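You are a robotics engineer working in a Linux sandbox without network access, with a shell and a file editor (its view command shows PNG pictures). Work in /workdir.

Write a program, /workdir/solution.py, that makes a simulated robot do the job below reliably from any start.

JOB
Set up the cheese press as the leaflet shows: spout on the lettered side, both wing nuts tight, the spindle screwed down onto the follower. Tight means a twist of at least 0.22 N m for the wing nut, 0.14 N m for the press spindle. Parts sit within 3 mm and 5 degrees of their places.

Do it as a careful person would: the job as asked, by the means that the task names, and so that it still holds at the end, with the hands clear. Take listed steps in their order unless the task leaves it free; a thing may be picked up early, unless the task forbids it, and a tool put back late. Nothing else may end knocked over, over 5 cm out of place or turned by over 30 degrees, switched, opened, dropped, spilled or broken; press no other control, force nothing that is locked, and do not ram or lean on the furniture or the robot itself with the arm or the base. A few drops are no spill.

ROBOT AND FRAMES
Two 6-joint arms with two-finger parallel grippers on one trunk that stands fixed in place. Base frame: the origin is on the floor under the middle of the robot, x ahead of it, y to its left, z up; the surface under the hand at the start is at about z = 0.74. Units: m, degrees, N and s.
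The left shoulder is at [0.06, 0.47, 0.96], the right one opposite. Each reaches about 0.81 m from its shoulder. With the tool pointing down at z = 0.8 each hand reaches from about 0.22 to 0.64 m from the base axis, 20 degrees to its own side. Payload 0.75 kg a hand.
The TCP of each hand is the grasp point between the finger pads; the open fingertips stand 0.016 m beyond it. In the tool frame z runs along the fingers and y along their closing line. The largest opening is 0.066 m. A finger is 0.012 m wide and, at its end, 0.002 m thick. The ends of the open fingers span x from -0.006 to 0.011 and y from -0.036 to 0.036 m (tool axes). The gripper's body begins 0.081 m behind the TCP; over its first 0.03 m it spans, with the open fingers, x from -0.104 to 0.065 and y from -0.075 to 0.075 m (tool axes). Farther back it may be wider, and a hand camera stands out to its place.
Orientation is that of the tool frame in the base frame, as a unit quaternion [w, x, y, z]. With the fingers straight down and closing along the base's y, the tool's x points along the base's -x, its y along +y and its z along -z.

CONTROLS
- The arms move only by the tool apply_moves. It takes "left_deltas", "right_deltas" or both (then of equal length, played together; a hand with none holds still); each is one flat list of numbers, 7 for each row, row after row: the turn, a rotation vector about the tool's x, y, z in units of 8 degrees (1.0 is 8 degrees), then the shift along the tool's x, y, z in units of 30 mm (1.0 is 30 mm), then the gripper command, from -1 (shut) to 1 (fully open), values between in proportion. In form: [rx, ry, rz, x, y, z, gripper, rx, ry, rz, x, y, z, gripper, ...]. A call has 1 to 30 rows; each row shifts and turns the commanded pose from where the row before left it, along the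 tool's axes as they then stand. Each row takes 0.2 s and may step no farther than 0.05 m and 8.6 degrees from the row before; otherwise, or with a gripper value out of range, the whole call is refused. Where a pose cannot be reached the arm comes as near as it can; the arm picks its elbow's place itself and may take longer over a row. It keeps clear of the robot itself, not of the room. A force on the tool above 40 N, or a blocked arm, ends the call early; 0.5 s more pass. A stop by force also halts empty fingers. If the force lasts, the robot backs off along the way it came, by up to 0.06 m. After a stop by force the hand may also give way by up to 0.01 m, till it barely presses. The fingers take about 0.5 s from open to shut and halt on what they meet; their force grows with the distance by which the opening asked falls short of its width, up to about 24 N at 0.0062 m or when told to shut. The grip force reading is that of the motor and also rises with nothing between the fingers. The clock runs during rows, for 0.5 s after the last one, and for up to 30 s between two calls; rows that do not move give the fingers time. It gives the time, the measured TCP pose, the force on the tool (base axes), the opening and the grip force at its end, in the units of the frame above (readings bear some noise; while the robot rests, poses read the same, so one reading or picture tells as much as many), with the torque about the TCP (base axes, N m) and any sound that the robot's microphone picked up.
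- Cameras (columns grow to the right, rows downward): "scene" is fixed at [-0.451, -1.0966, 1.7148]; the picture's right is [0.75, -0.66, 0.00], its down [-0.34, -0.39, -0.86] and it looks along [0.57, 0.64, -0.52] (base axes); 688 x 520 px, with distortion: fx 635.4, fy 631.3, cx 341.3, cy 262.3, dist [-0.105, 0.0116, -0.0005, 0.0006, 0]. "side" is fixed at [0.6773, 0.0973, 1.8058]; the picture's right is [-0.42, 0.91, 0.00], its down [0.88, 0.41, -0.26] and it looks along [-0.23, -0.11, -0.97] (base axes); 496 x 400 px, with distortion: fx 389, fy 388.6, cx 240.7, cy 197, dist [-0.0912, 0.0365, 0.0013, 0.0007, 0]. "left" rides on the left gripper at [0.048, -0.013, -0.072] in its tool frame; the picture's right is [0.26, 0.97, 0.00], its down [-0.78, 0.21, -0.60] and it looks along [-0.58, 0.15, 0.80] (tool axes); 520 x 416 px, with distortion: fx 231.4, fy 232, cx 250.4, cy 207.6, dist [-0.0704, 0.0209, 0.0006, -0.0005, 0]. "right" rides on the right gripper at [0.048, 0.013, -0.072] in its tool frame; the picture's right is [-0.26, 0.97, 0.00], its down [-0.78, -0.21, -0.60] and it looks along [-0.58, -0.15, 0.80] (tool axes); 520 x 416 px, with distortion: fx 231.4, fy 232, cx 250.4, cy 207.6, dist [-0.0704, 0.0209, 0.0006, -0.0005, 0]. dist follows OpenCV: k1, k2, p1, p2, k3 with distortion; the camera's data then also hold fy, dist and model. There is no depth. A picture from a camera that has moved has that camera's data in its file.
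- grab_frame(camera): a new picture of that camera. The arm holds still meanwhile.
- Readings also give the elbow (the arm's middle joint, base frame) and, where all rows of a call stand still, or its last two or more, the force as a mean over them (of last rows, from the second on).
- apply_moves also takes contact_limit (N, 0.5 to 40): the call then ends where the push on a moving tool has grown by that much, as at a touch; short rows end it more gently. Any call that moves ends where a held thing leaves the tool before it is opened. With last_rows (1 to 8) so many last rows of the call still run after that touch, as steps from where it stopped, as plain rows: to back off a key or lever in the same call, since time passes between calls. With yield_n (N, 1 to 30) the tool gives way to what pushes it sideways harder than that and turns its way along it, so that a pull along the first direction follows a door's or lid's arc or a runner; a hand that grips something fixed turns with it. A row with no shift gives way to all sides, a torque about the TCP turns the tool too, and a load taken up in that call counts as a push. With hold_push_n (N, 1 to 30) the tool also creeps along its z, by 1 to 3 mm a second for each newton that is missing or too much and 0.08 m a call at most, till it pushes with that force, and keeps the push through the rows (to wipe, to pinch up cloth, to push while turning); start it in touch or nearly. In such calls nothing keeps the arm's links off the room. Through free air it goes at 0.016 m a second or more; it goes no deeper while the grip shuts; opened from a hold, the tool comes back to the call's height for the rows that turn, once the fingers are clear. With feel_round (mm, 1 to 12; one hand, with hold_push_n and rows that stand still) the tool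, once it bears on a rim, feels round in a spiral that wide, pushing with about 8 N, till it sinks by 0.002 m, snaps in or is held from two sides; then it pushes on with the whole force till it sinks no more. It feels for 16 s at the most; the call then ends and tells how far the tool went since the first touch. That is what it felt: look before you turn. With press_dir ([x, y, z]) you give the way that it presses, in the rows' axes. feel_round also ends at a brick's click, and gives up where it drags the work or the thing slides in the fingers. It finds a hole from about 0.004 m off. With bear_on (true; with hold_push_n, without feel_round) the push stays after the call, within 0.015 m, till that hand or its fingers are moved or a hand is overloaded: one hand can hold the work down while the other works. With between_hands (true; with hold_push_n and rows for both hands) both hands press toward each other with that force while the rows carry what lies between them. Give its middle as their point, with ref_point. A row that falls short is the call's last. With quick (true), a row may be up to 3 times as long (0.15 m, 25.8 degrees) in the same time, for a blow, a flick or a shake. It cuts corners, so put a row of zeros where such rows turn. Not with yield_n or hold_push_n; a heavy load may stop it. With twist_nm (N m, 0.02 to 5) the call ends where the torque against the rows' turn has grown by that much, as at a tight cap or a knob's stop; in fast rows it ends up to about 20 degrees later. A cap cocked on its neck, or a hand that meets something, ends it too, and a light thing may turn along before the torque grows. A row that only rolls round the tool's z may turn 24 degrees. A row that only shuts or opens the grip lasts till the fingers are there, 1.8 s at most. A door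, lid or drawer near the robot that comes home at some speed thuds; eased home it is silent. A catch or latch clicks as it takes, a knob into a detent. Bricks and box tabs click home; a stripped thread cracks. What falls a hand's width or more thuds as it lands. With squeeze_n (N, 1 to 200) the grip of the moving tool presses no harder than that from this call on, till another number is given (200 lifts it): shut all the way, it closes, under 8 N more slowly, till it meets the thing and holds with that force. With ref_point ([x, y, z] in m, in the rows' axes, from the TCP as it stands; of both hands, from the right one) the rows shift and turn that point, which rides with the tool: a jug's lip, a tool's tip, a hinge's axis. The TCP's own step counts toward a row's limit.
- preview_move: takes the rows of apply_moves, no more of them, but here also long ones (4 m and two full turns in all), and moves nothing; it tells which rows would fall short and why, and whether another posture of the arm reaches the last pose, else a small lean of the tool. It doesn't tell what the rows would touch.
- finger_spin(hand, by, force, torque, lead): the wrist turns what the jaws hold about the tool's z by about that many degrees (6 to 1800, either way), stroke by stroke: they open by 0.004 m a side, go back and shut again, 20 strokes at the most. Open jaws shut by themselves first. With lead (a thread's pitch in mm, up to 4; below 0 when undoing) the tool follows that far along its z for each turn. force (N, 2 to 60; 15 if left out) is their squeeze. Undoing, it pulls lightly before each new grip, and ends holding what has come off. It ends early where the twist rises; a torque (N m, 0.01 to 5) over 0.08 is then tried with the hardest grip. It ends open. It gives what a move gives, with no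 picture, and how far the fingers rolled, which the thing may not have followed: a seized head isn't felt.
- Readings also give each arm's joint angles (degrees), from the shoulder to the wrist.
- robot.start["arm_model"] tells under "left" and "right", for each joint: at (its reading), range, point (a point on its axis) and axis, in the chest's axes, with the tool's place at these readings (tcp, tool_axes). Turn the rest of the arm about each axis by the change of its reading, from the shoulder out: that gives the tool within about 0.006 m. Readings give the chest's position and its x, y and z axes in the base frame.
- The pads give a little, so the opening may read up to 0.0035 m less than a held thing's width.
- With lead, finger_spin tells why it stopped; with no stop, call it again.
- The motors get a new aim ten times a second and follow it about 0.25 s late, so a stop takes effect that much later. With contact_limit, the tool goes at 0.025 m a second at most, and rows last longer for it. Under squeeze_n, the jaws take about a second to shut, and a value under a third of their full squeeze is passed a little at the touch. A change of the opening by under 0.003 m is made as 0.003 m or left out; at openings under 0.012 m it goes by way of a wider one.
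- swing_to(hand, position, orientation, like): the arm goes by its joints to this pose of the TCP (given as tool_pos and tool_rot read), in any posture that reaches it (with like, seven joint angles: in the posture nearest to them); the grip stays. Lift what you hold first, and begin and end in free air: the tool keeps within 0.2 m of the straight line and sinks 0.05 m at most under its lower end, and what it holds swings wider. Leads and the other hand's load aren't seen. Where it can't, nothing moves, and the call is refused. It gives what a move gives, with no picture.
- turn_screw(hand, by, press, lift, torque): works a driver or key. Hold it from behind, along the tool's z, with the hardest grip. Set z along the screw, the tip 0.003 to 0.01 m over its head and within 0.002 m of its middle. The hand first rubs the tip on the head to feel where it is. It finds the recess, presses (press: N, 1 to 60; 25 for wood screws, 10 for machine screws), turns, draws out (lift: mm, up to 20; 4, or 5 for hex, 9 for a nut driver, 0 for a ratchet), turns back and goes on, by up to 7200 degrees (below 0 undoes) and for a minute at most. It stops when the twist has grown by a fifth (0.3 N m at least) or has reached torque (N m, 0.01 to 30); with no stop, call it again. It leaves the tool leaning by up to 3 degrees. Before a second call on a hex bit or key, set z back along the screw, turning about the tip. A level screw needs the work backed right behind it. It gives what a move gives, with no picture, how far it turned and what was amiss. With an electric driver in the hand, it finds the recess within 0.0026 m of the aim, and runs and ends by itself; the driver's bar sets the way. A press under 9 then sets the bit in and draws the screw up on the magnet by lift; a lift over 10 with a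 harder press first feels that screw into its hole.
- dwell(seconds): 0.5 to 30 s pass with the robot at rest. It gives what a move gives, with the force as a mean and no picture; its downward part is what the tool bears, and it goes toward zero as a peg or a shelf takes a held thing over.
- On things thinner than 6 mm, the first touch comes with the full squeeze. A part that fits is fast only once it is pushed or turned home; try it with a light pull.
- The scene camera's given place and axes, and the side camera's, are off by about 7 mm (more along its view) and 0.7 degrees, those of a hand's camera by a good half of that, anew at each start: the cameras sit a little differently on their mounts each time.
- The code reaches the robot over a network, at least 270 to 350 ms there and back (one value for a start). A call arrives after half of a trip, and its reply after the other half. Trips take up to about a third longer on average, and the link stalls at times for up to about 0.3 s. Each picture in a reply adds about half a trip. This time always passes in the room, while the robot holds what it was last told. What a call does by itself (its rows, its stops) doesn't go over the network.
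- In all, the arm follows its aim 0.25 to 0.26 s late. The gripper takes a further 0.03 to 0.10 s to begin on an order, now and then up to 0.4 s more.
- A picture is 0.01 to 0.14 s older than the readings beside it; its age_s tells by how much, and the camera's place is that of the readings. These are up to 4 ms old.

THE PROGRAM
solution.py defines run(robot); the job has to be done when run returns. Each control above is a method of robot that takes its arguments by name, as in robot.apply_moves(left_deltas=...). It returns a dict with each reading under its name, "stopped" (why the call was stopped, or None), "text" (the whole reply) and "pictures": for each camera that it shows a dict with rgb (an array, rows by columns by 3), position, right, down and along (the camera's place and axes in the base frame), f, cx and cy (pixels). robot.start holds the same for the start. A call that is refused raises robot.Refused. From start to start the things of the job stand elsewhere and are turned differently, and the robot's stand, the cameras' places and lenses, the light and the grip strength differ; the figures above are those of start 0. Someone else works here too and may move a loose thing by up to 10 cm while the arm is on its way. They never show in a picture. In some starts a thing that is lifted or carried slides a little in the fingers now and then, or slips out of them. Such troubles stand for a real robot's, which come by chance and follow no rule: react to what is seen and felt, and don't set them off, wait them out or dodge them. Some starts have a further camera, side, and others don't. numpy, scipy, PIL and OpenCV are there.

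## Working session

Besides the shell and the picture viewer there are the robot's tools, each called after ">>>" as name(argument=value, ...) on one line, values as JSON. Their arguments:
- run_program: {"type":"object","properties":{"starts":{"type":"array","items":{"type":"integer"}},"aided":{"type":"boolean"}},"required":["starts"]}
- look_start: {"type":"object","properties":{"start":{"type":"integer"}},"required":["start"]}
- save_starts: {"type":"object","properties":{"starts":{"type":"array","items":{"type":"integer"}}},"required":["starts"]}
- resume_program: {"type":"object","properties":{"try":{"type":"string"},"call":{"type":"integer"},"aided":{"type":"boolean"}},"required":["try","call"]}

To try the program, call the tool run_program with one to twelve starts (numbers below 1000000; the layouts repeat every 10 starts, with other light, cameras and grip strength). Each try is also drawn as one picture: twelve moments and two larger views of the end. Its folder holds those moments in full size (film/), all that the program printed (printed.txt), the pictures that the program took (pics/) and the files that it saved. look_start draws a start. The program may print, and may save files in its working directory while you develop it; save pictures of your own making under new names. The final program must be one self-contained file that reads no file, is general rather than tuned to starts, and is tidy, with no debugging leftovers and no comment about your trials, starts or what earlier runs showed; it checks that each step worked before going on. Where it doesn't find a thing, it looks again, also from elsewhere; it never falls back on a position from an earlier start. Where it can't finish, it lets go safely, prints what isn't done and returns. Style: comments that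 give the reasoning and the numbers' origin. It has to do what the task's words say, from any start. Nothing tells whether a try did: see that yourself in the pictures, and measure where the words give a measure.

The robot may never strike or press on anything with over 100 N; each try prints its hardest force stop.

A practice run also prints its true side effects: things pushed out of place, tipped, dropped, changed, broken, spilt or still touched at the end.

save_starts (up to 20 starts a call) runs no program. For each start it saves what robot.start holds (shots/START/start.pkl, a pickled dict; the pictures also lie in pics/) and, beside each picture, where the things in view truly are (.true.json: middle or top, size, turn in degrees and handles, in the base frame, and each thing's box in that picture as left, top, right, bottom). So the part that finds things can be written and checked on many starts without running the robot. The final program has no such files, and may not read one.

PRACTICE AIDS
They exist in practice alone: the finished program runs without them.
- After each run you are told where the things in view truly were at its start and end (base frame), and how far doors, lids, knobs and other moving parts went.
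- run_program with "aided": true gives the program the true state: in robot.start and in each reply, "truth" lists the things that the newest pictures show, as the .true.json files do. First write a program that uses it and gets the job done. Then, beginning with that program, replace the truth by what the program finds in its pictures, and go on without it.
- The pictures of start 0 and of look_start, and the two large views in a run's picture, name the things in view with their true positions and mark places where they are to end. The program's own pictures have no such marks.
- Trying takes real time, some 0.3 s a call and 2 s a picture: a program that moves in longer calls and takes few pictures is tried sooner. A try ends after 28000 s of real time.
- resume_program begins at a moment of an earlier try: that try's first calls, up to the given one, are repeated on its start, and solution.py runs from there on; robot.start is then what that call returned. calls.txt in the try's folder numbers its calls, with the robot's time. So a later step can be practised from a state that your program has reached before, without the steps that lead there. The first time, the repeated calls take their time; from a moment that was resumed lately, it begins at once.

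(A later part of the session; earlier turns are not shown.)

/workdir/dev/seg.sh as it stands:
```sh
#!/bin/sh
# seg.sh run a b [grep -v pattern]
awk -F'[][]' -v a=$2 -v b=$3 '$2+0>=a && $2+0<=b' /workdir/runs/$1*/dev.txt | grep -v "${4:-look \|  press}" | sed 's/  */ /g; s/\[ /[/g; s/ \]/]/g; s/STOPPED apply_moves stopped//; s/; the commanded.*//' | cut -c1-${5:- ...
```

```bash
cd /workdir; python3 dev/rel2.py 028 2>&1 | cut -c1-250; sh dev/seg.sh 028_start79 60 106 "  press\|look " 150;  sh dev/seg.sh 028_start79 849 890 "  press" 150; sh dev/seg.sh 028_start78 585 612 "xxx" 130
```

```text
028_start70
  filled   [-0.5 -1.2] 0 [ 0.5 -0.9] [ 2.6 -1.1] base [359. -49. -31.]
  near     [-0.5 -1.2] 0 [ 0.5 -0.9] [ 2.6 -1.1] base [359. -49. -31.]
  tube1    [-0.5 -1.2] 0 [ 0.5 -0.9] [ 3.3 -1.5] base [359. -49. -31.]
  tubes    [-0.5 -1.2] 0 [ 1.4 -0.3] [ 2.7 -0.7] base [359. -49. -31.]
  bar      [-0.5 -1.2] 0 [ 1.4 -0.3] [ 2.7 -0.7] base [359. -49. -31.]
  washer1  [-0.5 -1.2] 0 [ 1.4 -0.3] [ 2.7 -0.7] base [359. -49. -31.]
  washers  [-0.5 -1.2] 0 [ 1.4 -0.3] [ 2.7 -0.7] base [359. -49. -31.]
  nut1     [-0.5 -1.2] 0 [ 1.4 -0.3] [ 2.7 -0.7] base [359. -49. -31.]
  nuts     [-0.5 -1.2] 0 [ 1.4 -0.3] [ 2.7 -0.7] base [359. -49. -31.]
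  spindle  [-0.5 -1.2] 0 [ 1.9 -1.2] [ 3.3 -1.5] base [359. -49. -31.]
  end      [-0.5 -1.2] 0 [ 1.9 -1.2] [ 3.3 -1.5] base [359. -49. -31.]
028_start71
  filled   [-0.1  0.5] 1 [-0.9  0.2] [-1.5 -0.2] base [352. -39. 145.]
  near     [-0.1  0.5] 1 [-0.9  0.2] [-1.5 -0.2] base [352. -39. 145.]
  tube1    [-0.1  0.5] 1 [-1.4  1.4] [-2.8  0.5] base [352. -39. 145.]
  tubes    [-0.1  0.5] 1 [-2.   1.1] [-2.8  0.5] base [352. -39. 145.]
  bar      [-0.1  0.5] 1 [-2.   1.1] [-2.8  0.5] base [352. -39. 145.]
  washer1  [-0.1  0.5] 1 [-2.   1.1] [-2.8  0.5] base [352. -39. 145.]
  washers  [-0.1  0.5] 1 [-2.   1.1] [-2.8  0.5] base [352. -39. 145.]
  nut1     [-0.1  0.5] 0 [-1.1  1.6] [-2.8  0.5] base [352. -40. 145.]
  nuts     [-0.1  0.5] 0 [-2.   1.1] [-3.4  1.3] base [351. -40. 145.]
  spindle  [-0.1  0.5] 0 [-2.   1.1] [-3.4  1.3] base [351. -40. 145.]
  end      [-0.1  0.5] 0 [-2.   1.1] [-3.4  1.3] base [351. -40. 145.]
028_start72
  filled   [-0.4 -0.6] 0 [-2.8  0.1] [-3.3  0.2] base [367. -45. 138.]
  near     [-0.4 -0.6] 0 [-2.8  0.1] [-3.3  0.2] base [367. -45. 138.]
  tube1    [-0.4 -0.6] 0 [-2.8  0.1] [-3.5  0.9] base [367. -45. 138.]
  tubes    [-0.8 -0.6] -1 [-2.8  0.2] [-3.5  1. ] base [367. -45. 139.]
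  bar      [-0.8 -0.6] -1 [-2.8  0.2] [-3.5  1. ] base [367. -45. 139.]
  washer1  [-0.8 -0.6] -1 [-2.8  0.2] [-3.5  1. ] base [367. -45. 139.]
  washers  [-0.8 -0.6] -1 [-2.8  0.2] [-3.5  1. ] base [367. -45. 139.]
  nut1     [-0.4 -0.6] 0 [-2.8  0.1] [-3.5  0.9] base [367. -45. 138.]
  nuts     [-0.4 -0.6] 0 [-2.8  0.1] [-3.5  0.9] base [367. -45. 138.]
  spindle  [-0.4 -0.6] 0 [-2.8  0.1] [-3.5  0.9] base [367. -45. 138.]
  end      [-0.4 -0.6] 0 [-2.8  0.1] [-3.5  0.9] base [367. -45. 138.]
028_start74
  filled   [ 0.1 -0.2] 1 [-0.6  0.4] [-1.8  0.6] base [352. -58. 152.]
  near     [ 0.1 -0.2] 1 [-0.6  0.4] [-1.8  0.6] base [352. -58. 152.]
  tube1    [-0.3 -0.2] 1 [-0.8  0.7] [-2.5  2.1] base [353. -58. 153.]
  tubes    [0.6 0.3] 1 [-0.5  0.9] [-2.3  2.2] base [353. -58. 153.]
  bar      [0. 0.] 1 [-0.5  0.9] [-2.3  2.2] base [353. -58. 153.]
  washer1  [-0.3 -0.2] 1 [-0.5  0.9] [-2.3  2.2] base [353. -58. 153.]
  washers  [-0.3 -0.2] 1 [-0.5  0.9] [-2.3  2.2] base [353. -58. 153.]
  nut1     [ 0.1 -0.2] 1 [-1.4  0.4] [-3.2  1.7] base [352. -58. 152.]
  nuts     [-0.4  0.7] 1 [-1.8  1.3] [-3.2  1.7] base [352. -57. 152.]
  spindle  [-1.3  0.2] 1 [-1.8  1.3] [-3.6  2.6] base [352. -57. 152.]
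  end      [-1.3  0.2] 1 [-1.8  1.3] [-3.6  2.6] base [352. -57. 152.]
028_start75
  filled   [-1.6 -0.7] -1 [0. 0.] [-1. -0.] base [ 290. -103.   89.]
  near     [-1.6 -0.7] -1 [0. 0.] [-1. -0.] base [ 290. -103.   89.]
  tube1    [-1.6 -0.7] -1 [0. 0.] [-2. -0.] base [ 290. -103.   89.]
  tubes    [-1.6 -0.7] -1 [-1. -0.] [-2. -0.] base [ 290. -103.   89.]
  bar      [-1.6 -0.7] -1 [-1. -0.] [-2. -0.] base [ 290. -103.   89.]
  washer1  [-1.6 -0.7] -1 [-1. -0.] [-2. -0.] base [ 290. -103.   89.]
  washers  [-1.6 -0.7] -1 [-1. -0.] [-2. -0.] base [ 290. -103.   89.]
  nut1     [-1.6 -0.7] -1 [-1. -0.] [-2. -0.] base [ 290. -103.   89.]
  nuts     [-1.6 -0.7] -1 [0. 0.] [-2. -0.] base [ 290. -103.   89.]
  spindle  [-1.6 -0.7] -1 [0. 0.] [-2. -0.] base [ 290. -103.   89.]
  end      [-1.6 -0.7] -1 [0. 0.] [-2. -0.] base [ 290. -103.   89.]
028_start76
  filled   [-1.7 -1.1] 0 [-0.9 -0.5] [ 0.  -0.7] base [345. -12. -28.]
  near     [-2.7  0. ] -1 [-3.   0.4] [-4.1  1.7] base [319. -57.  -4.]
  tube1    [-2.5  0.1] -1 [-3.1  0.8] [-4.1  1.7] base [319. -57.  -4.]
  tubes    [-2.9  0.1] -1 [-3.   0.8] [-4.1  1.8] base [320. -58.  -3.]
  bar      [-2.9  0.1] -1 [-3.   0.8] [-4.1  1.8] base [320. -58.  -3.]
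  washer1  [-2.9  0.1] -1 [-3.   0.8] [-4.1  1.8] base [320. -58.  -3.]
  washers  [-2.9  0.1] -1 [-3.   0.8] [-4.1  1.8] base [320. -58.  -3.]
  nut1     [-2.9  0.1] -1 [-3.   0.8] [-4.1  1.8] base [320. -58.  -3.]
  nuts     [-2.9  0.1] -1 [-3.   0.8] [-4.1  1.8] base [320. -58.  -3.]
  spindle  [-2.9  0.1] -1 [-3.  -0.2] [-4.1  1.8] base [320. -58.  -3.]
  end      [-2.9  0.1] -1 [-3.  -0.2] [-4.1  1.8] base [320. -58.  -3.]
028_start77
  filled   [ 0.5 42.7] 179 [0. 0.] [0.6 0.9] base [347. -23. -36.]
  near     [ 0.5 42.7] 179 [0. 0.] [0.6 0.9] base [347. -23. -36.]
  tube1    [ 0.5 42.7] 179 [0. 0.] [0.8 0.6] base [347. -23. -36.]
  tubes    [ 0.2 42.7] -180 [0. 0.] [0.8 0.6] base [347. -22. -37.]
  bar      [ 0.2 42.7] -180 [0. 0.] [0.8 0.6] base [347. -22. -37.]
  washer1  [ 0.2 42.7] -180 [0. 0.] [0.8 0.6] base [347. -22. -37.]
  washers  [ 0.2 42.7] -180 [0. 0.] [0.8 0.6] base [347. -22. -37.]
  nut1     [ 0.2 42.7] -180 [0. 0.] [0.8 0.6] base [347. -22. -37.]
  nuts     [ 0.2 42.7] -180 [0. 0.] [0.8 0.6] base [347. -22. -37.]
  spindle  [ 0.2 42.7] -180 [-0.6  0.8] [0.2 1.4] base [347. -22. -37.]
  end      [ 0.2 42.7] -180 [-0.6  0.8] [0.2 1.4] base [347. -22. -37.]
028_start78
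  filled   [-0.9  0.2] 0 [-1.  -0.1] [-1.7 -0.1] base [326. -68. 177.]
  near     [-0.9  0.2] 0 [-1.  -0.1] [-1.7 -0.1] base [326. -68. 177.]
  tube1    [-0.9  0.2] 0 [-1.  -0.1] [-2.   0.9] base [326. -68. 177.]
  tubes    [-0.9  0.2] 0 [-1.  -0.1] [-2.   0.9] base [326. -68. 177.]
  bar      [-0.9  0.2] 0 [-1.  -0.1] [-2.   0.9] base [326. -68. 177.]
  washer1  [-0.9  0.2] 0 [-1.  -0.1] [-2.   0.9] base [326. -68. 177.]
  end      [-0.9  0.2] 0 [-1.  -0.1] [-2.   0.9] base [326. -68. 177.]
028_start79
  filled   [-3. 43.] -178 [-2.9  0.9] [-1.9  1.2] base [344. -31. -32.]
  near     [-3. 43.] -178 [-2.9  0.9] [-1.9  1.2] base [344. -31. -32.]
  tube1    [-3. 43.] -178 [-1.9  1.2] [-1.9  1.2] base [344. -31. -32.]
  tubes    [-3. 43.] -178 [-1.9  1.2] [-1.9  1.2] base [344. -31. -32.]
  bar      [-3. 43.] -178 [-1.9  1.2] [-1.9  1.2] base [344. -31. -32.]
  washer1  [-3. 43.] -178 [-1.9  1.2] [-1.9  1.2] base [344. -31. -32.]
  washers  [-3. 43.] -178 [-1.9  1.2] [-1.9  1.2] base [344. -31. -32.]
  nut1     [-3. 43.] -178 [-1.9  1.2] [-1.9  1.2] base [344. -31. -32.]
  end      [-3. 43.] -178 [-1.9  1.2] [-1.9  1.2] base [344. -31. -32.]
028_start80
  filled   [-0.2 41. ] -180 [-0.5 -1.1] [-0.2  0.3] base [355. -39. -31.]
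  near     [-0.2 41. ] -180 [-0.5 -1.1] [-0.2  0.3] base [355. -39. -31.]
  tube1    [-0.2 41. ] -180 [-0.3 -1.4] [0. 0.] base [355. -39. -31.]
  tubes    [-0.2 41. ] -180 [-0.7 -0.8] [0. 0.] base [355. -39. -31.]
  bar      [-0.2 41. ] -180 [-0.9 -0.5] [0. 0.] base [355. -39. -31.]
  washer1  [-0.2 41. ] -180 [-0.9 -0.5] [0. 0.] base [355. -39. -31.]
  washers  [-0.2 41. ] -180 [-0.9 -0.5] [0. 0.] base [355. -39. -31.]
  nut1     [-0.7 41.9] -180 [-0.9 -0.5] [-0.5  0.9] base [355. -40. -31.]
  nuts     [-0.7 41.9] -180 [-0.9 -0.5] [-0.5  0.9] base [355. -40. -31.]
  spindle  [-0.7 41.9] -180 [-0.9 -0.5] [0. 0.] base [355. -40. -31.]
  end      [-0.7 41.9] -180 [-0.9 -0.5] [0. 0.] base [355. -40. -31.]
[64] top crossbar 34 1.0 0.2980357307704212 TRUE [0.464, -0.579] z0-20 yaw167 tilt0
[64] found 0 [0.4599 -0.5791 0.7394] TRUE [0.464, -0.579] z0-20 yaw167 tilt0
[64] plan ['crossbar'] [0.0224] [(0, array([0.39 , -0.018])), (0, array([0.38 , 0.019])), (1, array([0.359, -0.057]))] []
[64] plan ['crossbar', 'tray', 'mold', 'follower'] [0.0145] [(1, array([0.522, -0.008])), (1, array([0.353, -0.016])), (0, array([0.351, -0.039]))] ['
[65] TAKE tray left lean 0 [-31.6275 34.0304 101.5035 0.3971 43.6387 -72.5268]
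[72] TROUBLE the fingers closed to 11.2 mm on the tray 
[80] top tray 80 0.9375 6.769849705221994 TRUE [0.439, 0.204] z0-20 yaw-95 tilt0
[80] plan ['crossbar'] [0.0222] [(0, array([0.39 , -0.018])), (0, array([0.379, 0.019])), (1, array([0.359, -0.057]))] []
[80] plan ['crossbar', 'tray', 'mold', 'follower'] [0.0143] [(1, array([0.522, -0.008])), (1, array([0.353, -0.016])), (0, array([0.351, -0.039]))] ['
[80] TAKE tray left lean 0 [-31.611 33.4383 102.9159 0.4191 42.8271 -73.3359]
[88] TROUBLE the fingers closed to 11.2 mm on the tray 
[96] top tray 81 0.9135802469135802 6.156304100894139 TRUE [0.435, 0.208] z0-20 yaw-94 tilt0
[96] plan ['crossbar'] [0.0222] [(0, array([0.39 , -0.018])), (0, array([0.379, 0.019])), (1, array([0.359, -0.057]))] []
[96] plan ['crossbar', 'tray', 'mold', 'follower'] [0.0143] [(1, array([0.522, -0.007])), (1, array([0.353, -0.015])), (0, array([0.351, -0.039]))] ['
[96] TAKE tray left lean 0 [-31.3955 32.6643 104.4729 0.3075 42.1736 -73.7147]
[104] TROUBLE the fingers closed to 11.2 mm on the tray 
[849] look 267 left boa94 cro86 was100 nut61
[849] at nut 184.1 [2.8 3.5 0.5] 0.066 TRUE [0.424, -0.082] z183-206 yaw-157 tilt0
[849] t 1851.6
[849] CHECKPOINT nut1 call 849
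[852] look 268 right boa86 nut94
[853] TROUBLE no grasp for the nut 
[856] look 269 left boa91 nut72 was85
[858] look 270 left boa97
[860] TROUBLE no grasp for the nut 
[862] look 271 right boa78 nut82
[862] TAKE nut right lean 15 [0.3589 51.8118 66.8592 14.5511 67.0137 -119.9569]
[865] look 272 right bas96 boa94 cro95 tra74 tub98 nut83
[868] look 273 right bas92 boa87 tra78 tub98 nut78
[872] TROUBLE the fingers closed to 28.4 mm on the nut 
[878] look 274 right bas89 boa35 nut92
[880] look 275 right bas99 boa34 nut94
[881] TROUBLE no grasp for the nut 
[884] look 276 left bas98 boa70 tra96 mol82 tub88
[886] look 277 left boa86 spi63
[888] TROUBLE no grasp for the nut 
[888] Traceback (most recent call last):
[888] end 2956 s real 398 cpu
[586] look 192 left bas67 boa91 cro98 mol78 tub100 fol85 tip71 was90
[588] look 193 right bas96 boa87 cro82 tra80 mol92 tub96 fol76 was75 was79
[589] look 194 left bas67 boa97 cro95 mol68 tub100 fol85 tip68 was91
[589] at washer 217.1 [-1. -1.9 -1.9] 0.0241 TRUE [0.232, -0.061] z217-222 yaw-16 tilt1
[591] look 195 right bas97 cro84 tra80 mol89 tub83 fol81 was82
[592] look 196 left bas72 boa94 cro98 mol82 tub100 fol88 tip85 was81
[592] at washer 209.6 [0.7 1.1 2.7] 0.0241 TRUE [0.231, -0.059] z209-214 yaw-16 tilt1
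[592] peck [-0.7 2.8 1.8] [0.1 0.1 -0.2]
[594] look 197 right bas96 cro88 tra81 mol86 tub91 fol76 was81
[595] look 198 left bas71 boa97 cro94 mol59 tub100 fol92 tip73 was87
[595] at washer 206.5 [0.9 1. 2.2] 0.0239 TRUE [0.231, -0.064] z206-211 yaw-19 tilt1
[595] peck [0.1 -1.7 -1.3] [0.2 -0.1 -0.1]
[597] look 199 right bas99 cro87 tra80 mol88 tub86 fol76 was84
[598] look 200 left bas71 boa97 cro96 mol71 tub100 fol96 tip71 was81
[598] at washer 208.1 [0.8 -0.6 2.8] 0.0239 TRUE [0.231, -0.061] z208-212 yaw-19 tilt1
[598] peck [0.1 0.7 0.3] [0.3 0.2 -0.3]
[599]  in row 3 (right hand): the held thing left the tool
[599] TROUBLE the washer slipped out of the fingers 
[605] look 201 right bas95 cro97 tra84 mol94 tub100 fol49
[607] look 202 right bas75 boa98 cro88 tra86 mol81 tub48 fol81 was73 tip56 tip94
[609] look 203 right bas73 boa95 cro92 tra89 mol91 tub68 fol72 was93 tip55 tip88
```

```bash
cd /workdir; grep -H "lettering\|marks" runs/028_start*/dev.txt | sed 's/runs.028_start//; s/.dev.txt//; s/np.float[0-9]*//g' | cut -c1-110; grep -n "LETTERED" -B3 src/f_sight.py | head -12; free -m; cat /sys/fs/cgroup/memory.max /sys/fs/cgroup/memory.events 2>/dev/null; dmesg 2>/dev/null | tail -3; python3 - <<'EOF'
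import cv2
for s in (70,80,76):
    im=cv2.imread(f'/workdir/runs/028_start{s}/film.png');print(im.shape)
EOF
ls runs/028_start80/film
```

```text
70:[32] marks left [-0.034  -0.1311  0.094 ] 0.0
70:[36] marks right [-0.0114  0.1927  0.1065] 0.0
70:[38] lettering [(0.012517691), None]
71:[34] marks right [ 0.0084 -0.0803  0.0988] 0.0
71:[36] marks right [0.0641 0.1668 0.1314] 0.0
71:[40] marks left [ 0.0889 -0.1028  0.0916] 0.0
71:[40] lettering [(0.005179882), (0.009614468)]
72:[32] marks left [-0.0031 -0.149   0.0795] 0.0
72:[36] marks right [0.0513 0.172  0.1284] 0.0
72:[38] lettering [(0.018307924), None]
73:[32] marks left [-0.0282 -0.1022  0.0707] 0.0
73:[36] marks right [-0.0562 -0.0045  0.2103] 0.0
73:[41] marks left [0.076  0.1357 0.1515] 0.0
73:[41] lettering [(0.012887239), None]
74:[32] marks left [-0.0116 -0.109   0.0696] 0.0
74:[36] marks left [0.1068 0.1449 0.123 ] 0.0
74:[36] lettering [(0.0044612885), None]
75:[32] marks left [ 0.0182 -0.1087  0.1192] 0.0
75:[35] marks right [-0.0206 -0.0997  0.1246] 0.0
75:[35] lettering [(0.01875925), (0.009729385)]
76:[32] marks left [-0.0048 -0.1182  0.0577] 0.012626262626262626
76:[36] marks right [-0.0035  0.1925  0.1054] 0.0
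76:[38] lettering [(0.029429674), None]
77:[32] marks left [-0.0129 -0.0944  0.0886] 0.0
77:[36] marks right [0.0682 0.1667 0.1249] 0.0
77:[41] marks left [0.0653 0.0881 0.1867] 0.0
77:[41] lettering [(0.00696373), None]
78:[32] marks left [-0.0029 -0.1398  0.0935] 0.0
78:[35] marks right [-0.0707 -0.0666  0.1937] 0.0
78:[39] marks left [0.097  0.1504 0.1244] 0.0
78:[39] lettering [(0.014581442), None]
79:[32] marks left [-0.019  -0.1383  0.0933] 0.0
79:[36] marks right [-0.0306  0.1925  0.1076] 0.0
79:[41] marks left [0.0579 0.1446 0.1488] 0.0
79:[41] lettering [(0.009311676), None]
80:[32] marks left [-0.0334 -0.1372  0.0953] 0.0
80:[36] marks right [-0.0146  0.1908  0.1062] 0.0
80:[38] lettering [(0.0109779835), None]
82:[32] marks left [-0.0068 -0.1517  0.0759] 0.0
82:[36] marks right [0.003  0.1912 0.1074] 0.0
82:[38] lettering [(0.013457298), None]
12-SIGHT = place(turn(Y, -15), Z)
13-HALF_TURN = turn(Z, 180)
14-# The shade of lettered wood varies more than this, that of plain wood less (see marks).
15:LETTERED = 0.012
--
271-        say('lettering', marks)
272-        if marks == [None, None]:
273-            raise Trouble('neither long side of the base can be seen')
274:        self.base.local = self.base.local @ faces[np.argmax([LETTERED if mark is None else mark for mark in marks])]
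               total        used        free      shared  buff/cache   available
Mem:            3984         374        3522          13         344        3610
Swap:              0           0           0
(1000, 1280, 3)
(1000, 1280, 3)
(1000, 1280, 3)
00_0s.png
01_60s.png
02_140s.png
03_231s.png
04_369s.png
05_591s.png
06_814s.png
07_1129s.png
08_1395s.png
09_1719s.png
10_2006s.png
11_2377s.png
```

View /workdir/runs/028_start80/film.png

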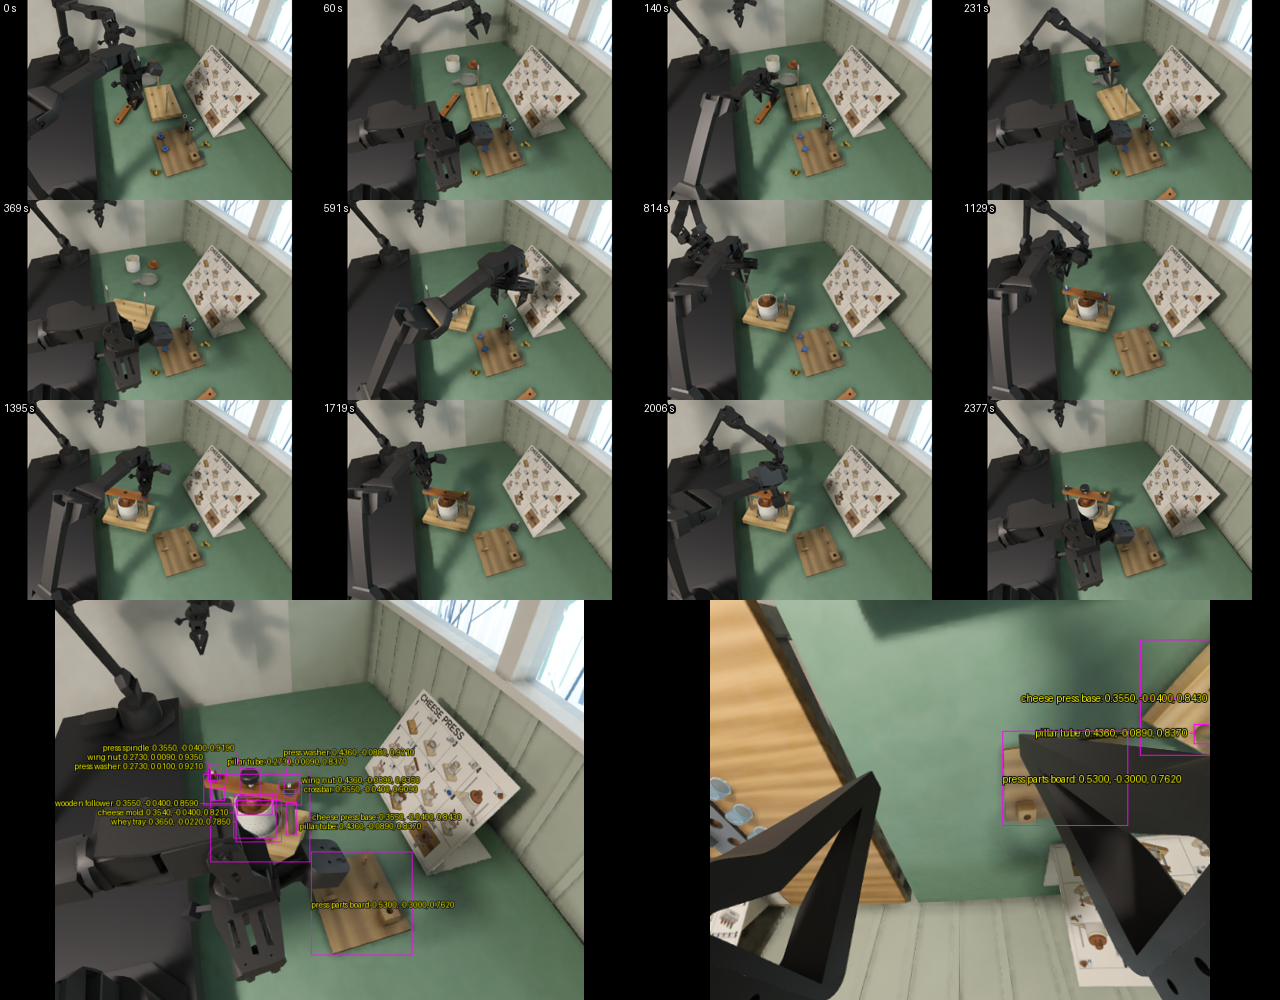

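```bash
cd /workdir; wc -l src/*; ls runs | tail -30; cat src/f_sight*
```

```text
   130 src/a_geometry.py
   273 src/b_shapes.py
   272 src/c_view.py
   261 src/d_hand.py
   174 src/e_find.py
    99 src/f_scene.py
   282 src/f_sight.py
   102 src/g_skills.py
   104 src/h_drag.py
    69 src/i_parts.py
   176 src/j_job.py
   299 src/k_press.py
    86 src/l_run.py
  2327 total
024_start54
024_start55
024_start56
024_start57
024_start58
024_start59
025_start60
025_start61
025_start62
025_start63
025_start64
025_start65
025_start66
025_start67
025_start68
025_start69
026_start63
027_start63
028_start70
028_start71
028_start72
028_start73
028_start74
028_start75
028_start76
028_start77
028_start78
028_start79
028_start80
028_start82
# ------------------------------------------------------------------ looking

# How far a thing may have been nudged or pushed on its support, or have slid between the pads.
NUDGED, PUSHED = spread([4, 4, 0.3], [0.2, 0.2, 4]), spread([15, 15, 0.3], [0.2, 0.2, 6])
SLID = spread([4, 0.5, 4], [1.5, 7, 2])
# Tool poses (x, y, z, azimuth, lean, roll) from which the left camera sees its side of the table. They are higher
# than all parts. The right arm takes them mirrored.
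SURVEY = ((0.27, 0.36, 1.04, 0, 0, 0), (0.28, 0.1, 1.04, 0, 0, 0), (0.43, 0.06, 1.04, -20, 15, 20),
          (0.46, 0.3, 1.02, 0, 10, 0), (0.64, 0.3, 1.02, -20, 20, 50), (0.55, 0.48, 1.0, -80, 20, 0),
          (0.38, 0.42, 1.0, -60, 25, 0))
# The middle of what the fingers leave free of a picture, as a direction in the tool frame.
SIGHT = place(turn(Y, -15), Z)
HALF_TURN = turn(Z, 180)
# The shade of lettered wood varies more than this, that of plain wood less (see marks).
LETTERED = 0.012


def resting_slack(tumble, mm=3, degrees=4):
    """What is unknown of a thing that has been laid on its support in one of its ways."""
    return spread([mm, mm, 0.4 + tumble / 3], [0.15 + tumble, 0.15 + tumble, degrees])


def shows(view, thing):
    """Whether the thing was in the picture about where it was expected."""
    return view.fits.get(thing, 0) > thing.shape.trust - 0.08


class Finder(Planner):
    """Finds the things and keeps their poses up to date."""

    def named(self, name):
        return [thing for thing in self.things if thing.name == name]

    @property
    def base(self):
        return self.named('base')[0]

    def nearest_hands(self, thing):
        return sorted(self.hands, key=lambda hand: norm(thing.pose[:3, 3] - SHOULDER[hand.side]))

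    def attach(self, thing, parent, deviations, pose=None):
        """From now on the thing moves with the parent (None: it stands in the room)."""
        pose = thing.pose if pose is None else pose
        thing.parent, thing.local = parent, inv(parent.pose) @ pose if parent else pose
        self.belief.put(thing, deviations)

    def blockers(self, thing, view):
        other = view.hand.partner
        return [(each.shape, each.pose) for each in self.things
                if each is not thing and not (thing.name == 'tip' and each is thing.parent)
                ] + [(GRIPPER, other.pose), (fingers_shape(round(other.gap, 3)), other.pose)]

    def look(self, hand, *doubtful, view=None):
        """Takes a picture and measures all known things in it. The view tells how well each of them fitted.

        The doubtful ones may have been nudged or have slid in the fingers."""
        view = view or hand.picture()
        for thing in sorted(self.things + self.tips, key=lambda thing: (thing in doubtful, -thing.shape.radius)):
            if thing.name != 'leaflet':
                self.measure(view, thing, thing in doubtful)
        return view

    def measure(self, view, thing, doubtful=False):
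        if norm(view.eye - thing.pose[:3, 3]) > 0.3 + 3 * thing.shape.radius:
            return
        covariance, blockers = self.belief.relative(thing, view.camera)[1], self.blockers(thing, view)
        fit = view.fit(thing.shape, thing.pose, covariance, blockers)
        if fit.points <= 20:
            return
        slacks, least = [SLID if isinstance(thing.parent, Hand) else NUDGED] * doubtful, thing.shape.trust + 0.07
        if thing.name == 'base' and fit.points > 60 and fit.quality < 0.45:
            # Work on the press can push it unnoticed.
            slacks, least = [NUDGED, PUSHED], 0.75
        for slack in slacks:
            # From the side, the fingers hide much of what they hold, and a wrong tilt can fit as well as the right one.
            if fit.quality < (0.6 if thing.parent is view.hand.partner else 0.8):
                effect = thing.effect(thing.pose[:3, 3]) * slack
                wide = view.fit(thing.shape, thing.pose, covariance + effect @ effect.T, blockers)
                if wide.quality > max(least, fit.quality + 0.12):
                    self.belief.fade(thing, 1, slack)
                    fit = wide
        view.fits[thing] = fit.quality
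        if fit.quality > thing.shape.trust:
            self.belief.learn(thing, view.camera, fit)

    def sightings(self, view, kind, thing=None):
        """Searches the view for that kind, wherever no known thing but the one that is sought stands.

        A thing that was known before may have fallen since."""
        looks = fallen_looks(kind) if thing else LOOKS[kind]
        riders = [other for other in self.things if thing and other.parent is thing]
        known = [other for other in self.things if other is not thing and other not in riders]
        # The arm's own errors tilt and lift the table in the picture.
        arm = self.belief.effect(view.camera, view.eye)
        tilt = np.sqrt(np.diag(arm @ self.belief.covariance @ arm.T)) * [0, 0, 1, 1, 1, 0]
        slack = np.hypot(resting_slack(looks.tumble), tilt + 0.15 * tilt[3] * np.array([1, 1, 1, 0, 0, 0]))
        return Search(view, kind, looks, known, self.chance).sightings(slack, riders)

    def adopt(self, thing, sighting, anew=True):
        """Takes the sighting for the thing: as its new place, or as one more measurement of the old one."""
        view, pose = sighting.view, sighting.view.camera.pose @ sighting.local
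        if thing.name == 'base' and thing in self.things and pose[:3, 0] @ thing.pose[:3, 0] < 0:
            pose = pose @ HALF_TURN
        if anew:
            looks = fallen_looks(thing.name)
            tumble = looks.tumble * (angle_between(pose[:3, 2], Z) > 30)
            level = pose if tumble else shift(pose[:3, 3]) @ turn(Z, heading(pose[:3, 0]))
            search = Search(view, thing.name, looks, [other for other in self.things if other is not thing], self.chance)
            self.attach(thing, None, resting_slack(tumble, 30, 20), search.settled(level[None].copy())[0])
        fit = view.fit(thing.shape, pose, np.diag(spread(2, 1) ** 2), self.blockers(thing, view))
        if thing.name != 'leaflet':
            offset = twist_between(thing.pose, pose)
            self.belief.learn(thing, view.camera, fit._replace(pull=fit.pull + fit.information @ offset))

    def recalled(self, views):
        """Yields older views, each with its arm reckoned to be where it then was."""
        now = [hand.angles for hand in self.hands]
        for view in views:
            view.hand.moved_to(view.angles)
            yield view
        for hand, angles in zip(self.hands, now):
            hand.moved_to(angles)

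    def tour(self, hand, scatter=0):
        """Yields views from the survey poses, which are scattered by so much for a second look."""
        sign = 1 if hand is self.left else -1
        self.withdraw(hand.partner)
        for pose in SURVEY:
            x, y, z, azimuth, lean, roll = pose + scatter * self.chance.normal(0, [0.04, 0.05, 0, 25, 6, 25])
            angles = hand.aim(shift(x, sign * y, z + 0.03 * scatter) @ pointing(sign * azimuth, lean, sign * roll))
            if angles is not None and self.way_to(hand, angles):
                self.travel(hand, angles)
                yield hand.picture()

    def survey(self):
        """Finds all things. The base, seen from everywhere, first tells how far off each arm's joints read."""
        for scatter in (0, 1, 1, 1):
            views = [view for hand in (self.right, self.left) for view in self.tour(hand, scatter)]
            for kind in LOOKS:
                for _ in range(self.missing(kind) * (kind == 'base' or bool(self.things))):
                    self.discover(kind, views)
            for view in self.recalled(views):
                self.look(view.hand, view=view)
            missing = [kind for kind in LOOKS if self.missing(kind)]
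            if not missing or missing == ['leaflet']:
                return
        raise Trouble('did not find: ' + ', '.join(missing))

    def missing(self, kind):
        return 1 + (kind in PAIRS) - len(self.named(kind))

    def discover(self, kind, views):
        found = [max(seen, key=lambda sighting: sighting.merit)
                 for view in self.recalled(views) if (seen := self.sightings(view, kind))]
        found.sort(key=lambda sighting: -sighting.merit)
        thing = Thing(kind, SHAPES[kind])
        for sighting, view in zip(found, self.recalled([sighting.view for sighting in found]), strict=True):
            if thing not in self.things:
                self.adopt(thing, sighting)
                self.things.append(thing)
            elif kind == 'base' and norm((view.camera.pose @ sighting.local - thing.pose)[:3, 3]) < 0.08:
                self.adopt(thing, sighting, anew=False)

    def vantage(self, hand, point, distance, side=Z, avoid=(), coming=()):
        """Motor angles with which the camera sees the point from about that side, or None.

        It shuns the sides of the points to avoid, and keeps off the obstacles that are coming."""
        obstacles = self.obstacles(hand)

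        def hindrance(angles, eye):
            around = point + (eye - point) * 0.1 + 0.012 * np.array([X, -X, Y, -Y, Z])
            hidden = np.any([shape.hides(place(inv(pose), around), place(inv(pose), eye))
                             for shape, pose in obstacles if shape.distance(place(inv(pose), point[None])) > 0.003], 0)
            return 3 * hidden.mean() if self.room_at(hand, angles, [*obstacles, *coming]) > 0.02 else np.inf

        options = []
        for azimuth, lean, roll, far in itertools.product(range(0, 360, 30), range(0, 76, 15), (0, -60, 60, 180), (1, 1.3, 1.7)):
            tool = pointing(azimuth, lean, roll)
            back = -place(tool, SIGHT)
            eye = point + far * distance * back
            tool[:3, 3] = eye - place(tool, hand.camera.local[:3, 3])
            if strain(hand.side, tool) < np.inf and (angles := hand.aim(tool)) is not None:
                cost = 0.5 * strain(hand.side, tool) + far + angle_between(back, side) / 40 + abs(angles - hand.angles).max() / 300
                cost += 2 * any(angle_between(back, old - point) < 25 for old in avoid)
                options.append((cost, functools.partial(hindrance, angles, eye), angles))
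        return cheapest(options)

    def look_at(self, hand, thing, point=None, distance=None, side=Z, avoid=()):
        point = place(thing.pose, thing.shape.middle) if point is None else point
        angles = self.vantage(hand, point, distance or 0.14 + thing.shape.radius, side, avoid)
        if angles is None:
            raise Trouble(f'the {hand.side} camera gets no view of the {thing.name}')
        self.travel(hand, angles)
        return self.look(hand, thing)

    def watch(self, hand, point, distance, poses):
        """Has the other camera look at the point across this hand's line of sight, clear of its poses to come."""
        other, across = hand.partner, np.cross(Z, point - hand.camera.pose[:3, 3])
        across = across / norm(across) * np.sign(across @ (SHOULDER[other.side] - point))
        coming = [(shape, pose) for pose in poses for shape in (GRIPPER, fingers_shape(FULL_GAP))]
        angles = self.vantage(other, point, distance, across + (3 * distance - 0.1) * Z, coming=coming)
        if angles is None or not self.way_to(other, angles):
            return self.withdraw(other)
        self.travel(other, angles)

    def find(self, hand, thing):
        """Finds a thing that may have been moved or dropped: first where it was, then all over the table."""
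        def views():
            eyes = []
            for distance in (0.16, 0.28, 0.25):
                with contextlib.suppress(Trouble):
                    yield self.look_at(hand, thing, distance=distance + thing.shape.radius, avoid=eyes)
                    eyes.append(hand.camera.pose[:3, 3])
            for each, scatter in itertools.product((hand, hand.partner), (0, 1)):
                for view in self.tour(each, scatter):
                    yield self.look(each, view=view)

        for view in views():
            # A pose that still fits well rests on more pictures than a new one would.
            last, eye, margin = thing.pose, view.eye, view.fits.get(thing, 0) - thing.shape.trust
            found = margin < 0.2 and self.sightings(view, thing.name, thing)
            if found:
                self.adopt(thing, max(found, key=lambda sighting: sighting.merit))
                if norm((thing.pose - last)[:3, 3]) > 0.02:
                    # A new place has to hold up from another side.
                    view = self.look_at(self.nearest_hands(thing)[0], thing, avoid=[eye])
                    if not shows(view, thing):
                        self.attach(thing, None, NUDGED, last)
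                        continue
            if found or margin > 0.1:
                if thing.name in TOP_MARKS:
                    self.find_top(hand, thing)
                thing.lost = False
                return
        raise Trouble(f'the {thing.name} is nowhere to be seen')

    def find_top(self, hand, thing):
        """Turns the thing's frame over unless its mark shows on the face that is towards the camera."""
        mark, play, least = TOP_MARKS[thing.name]
        view = self.look_at(hand, thing, distance=0.14 + 0.04 * (thing.name == 'tray'), side=thing.pose[:3, 2] + 1.1 * Z)
        shown, hidden = sorted((np.eye(4), shift(0, 0, BAR_HEIGHT) @ turn(Y, 180)),
                               key=lambda flip: angle_between((thing.pose @ flip)[:3, 2], view.eye - thing.pose[:3, 3]))
        pose = nudged(thing.pose @ shown, view.fit(thing.shape, thing.pose @ shown, np.diag(spread(1.5, 1) ** 2)).twist)
        fit = view.fit(mark, pose, np.diag(spread(play, 0.7 * play) ** 2))
        say('top', thing.name, fit.points, fit.quality, angle_between(pose[:3, 2], view.eye - pose[:3, 3]), true(self, thing))
        thing.local = thing.local @ (shown if fit.quality > least else hidden)

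    def marks(self, face):
        """How much the shade varies where the lettering would be if the base stood so; None if no hand sees there."""
        spots = grid(np.arange(-0.112, -0.04, 0.001), [-BASE_HALF[1]], np.arange(0.009, 0.02, 0.001))
        for hand in sorted(self.hands, key=lambda hand: norm(place(self.base.pose @ face, spots[0]) - SHOULDER[hand.side])):
            with contextlib.suppress(Trouble):
                self.withdraw(hand.partner)
                pose = self.base.pose @ face
                view = self.look_at(hand, self.base, place(pose, spots.mean(0)), 0.13, 0.6 * Z - pose[:3, 1])
                pose = self.base.pose @ face
                points, eye = place(pose, spots), place(inv(pose), view.eye) - spots.mean(0)
                hidden = np.any([shape.hides(place(inv(at), points), place(inv(at), view.eye), 0.003)
                                 for shape, at in self.blockers(self.base, view)], 0) | ~view.free(view.project(points))
                say('marks', hand.side, eye, hidden.mean())
                # Letters run together at less than 0.5 px a mm.
                if hidden.mean() < 0.4 and -eye[1] * view.focal[0] / (eye @ eye) > 500:
                    shade = np.log(view.sample(view.project(points)).mean(1) + 8).reshape(-1, 11)
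                    return np.median(abs(shade - cv2.blur(shade, (1, 9))).ravel()[~hidden])
        return None

    def read_lettering(self):
        """Turns the base's frame round if the lettering is on its other long side."""
        faces = sorted((np.eye(4), HALF_TURN), key=lambda face: -(self.base.pose @ face)[0, 1])
        marks = [self.marks(face) for face in faces]
        say('lettering', marks)
        if marks == [None, None]:
            raise Trouble('neither long side of the base can be seen')
        self.base.local = self.base.local @ faces[np.argmax([LETTERED if mark is None else mark for mark in marks])]
        self.tips = [self.belief.put(Thing('tip', SHAPES['tip'], self.base, shift(sign * ROD_X, 0, ROD_TOP)),
                                     spread([0.7, 0.7, 0.3], 0.05)) for sign in SIGNS]

    def withdraw(self, hand):
        if abs(hand.angles - rest_angles(hand.side)).max() > 5:
            self.travel(hand, rest_angles(hand.side))
```

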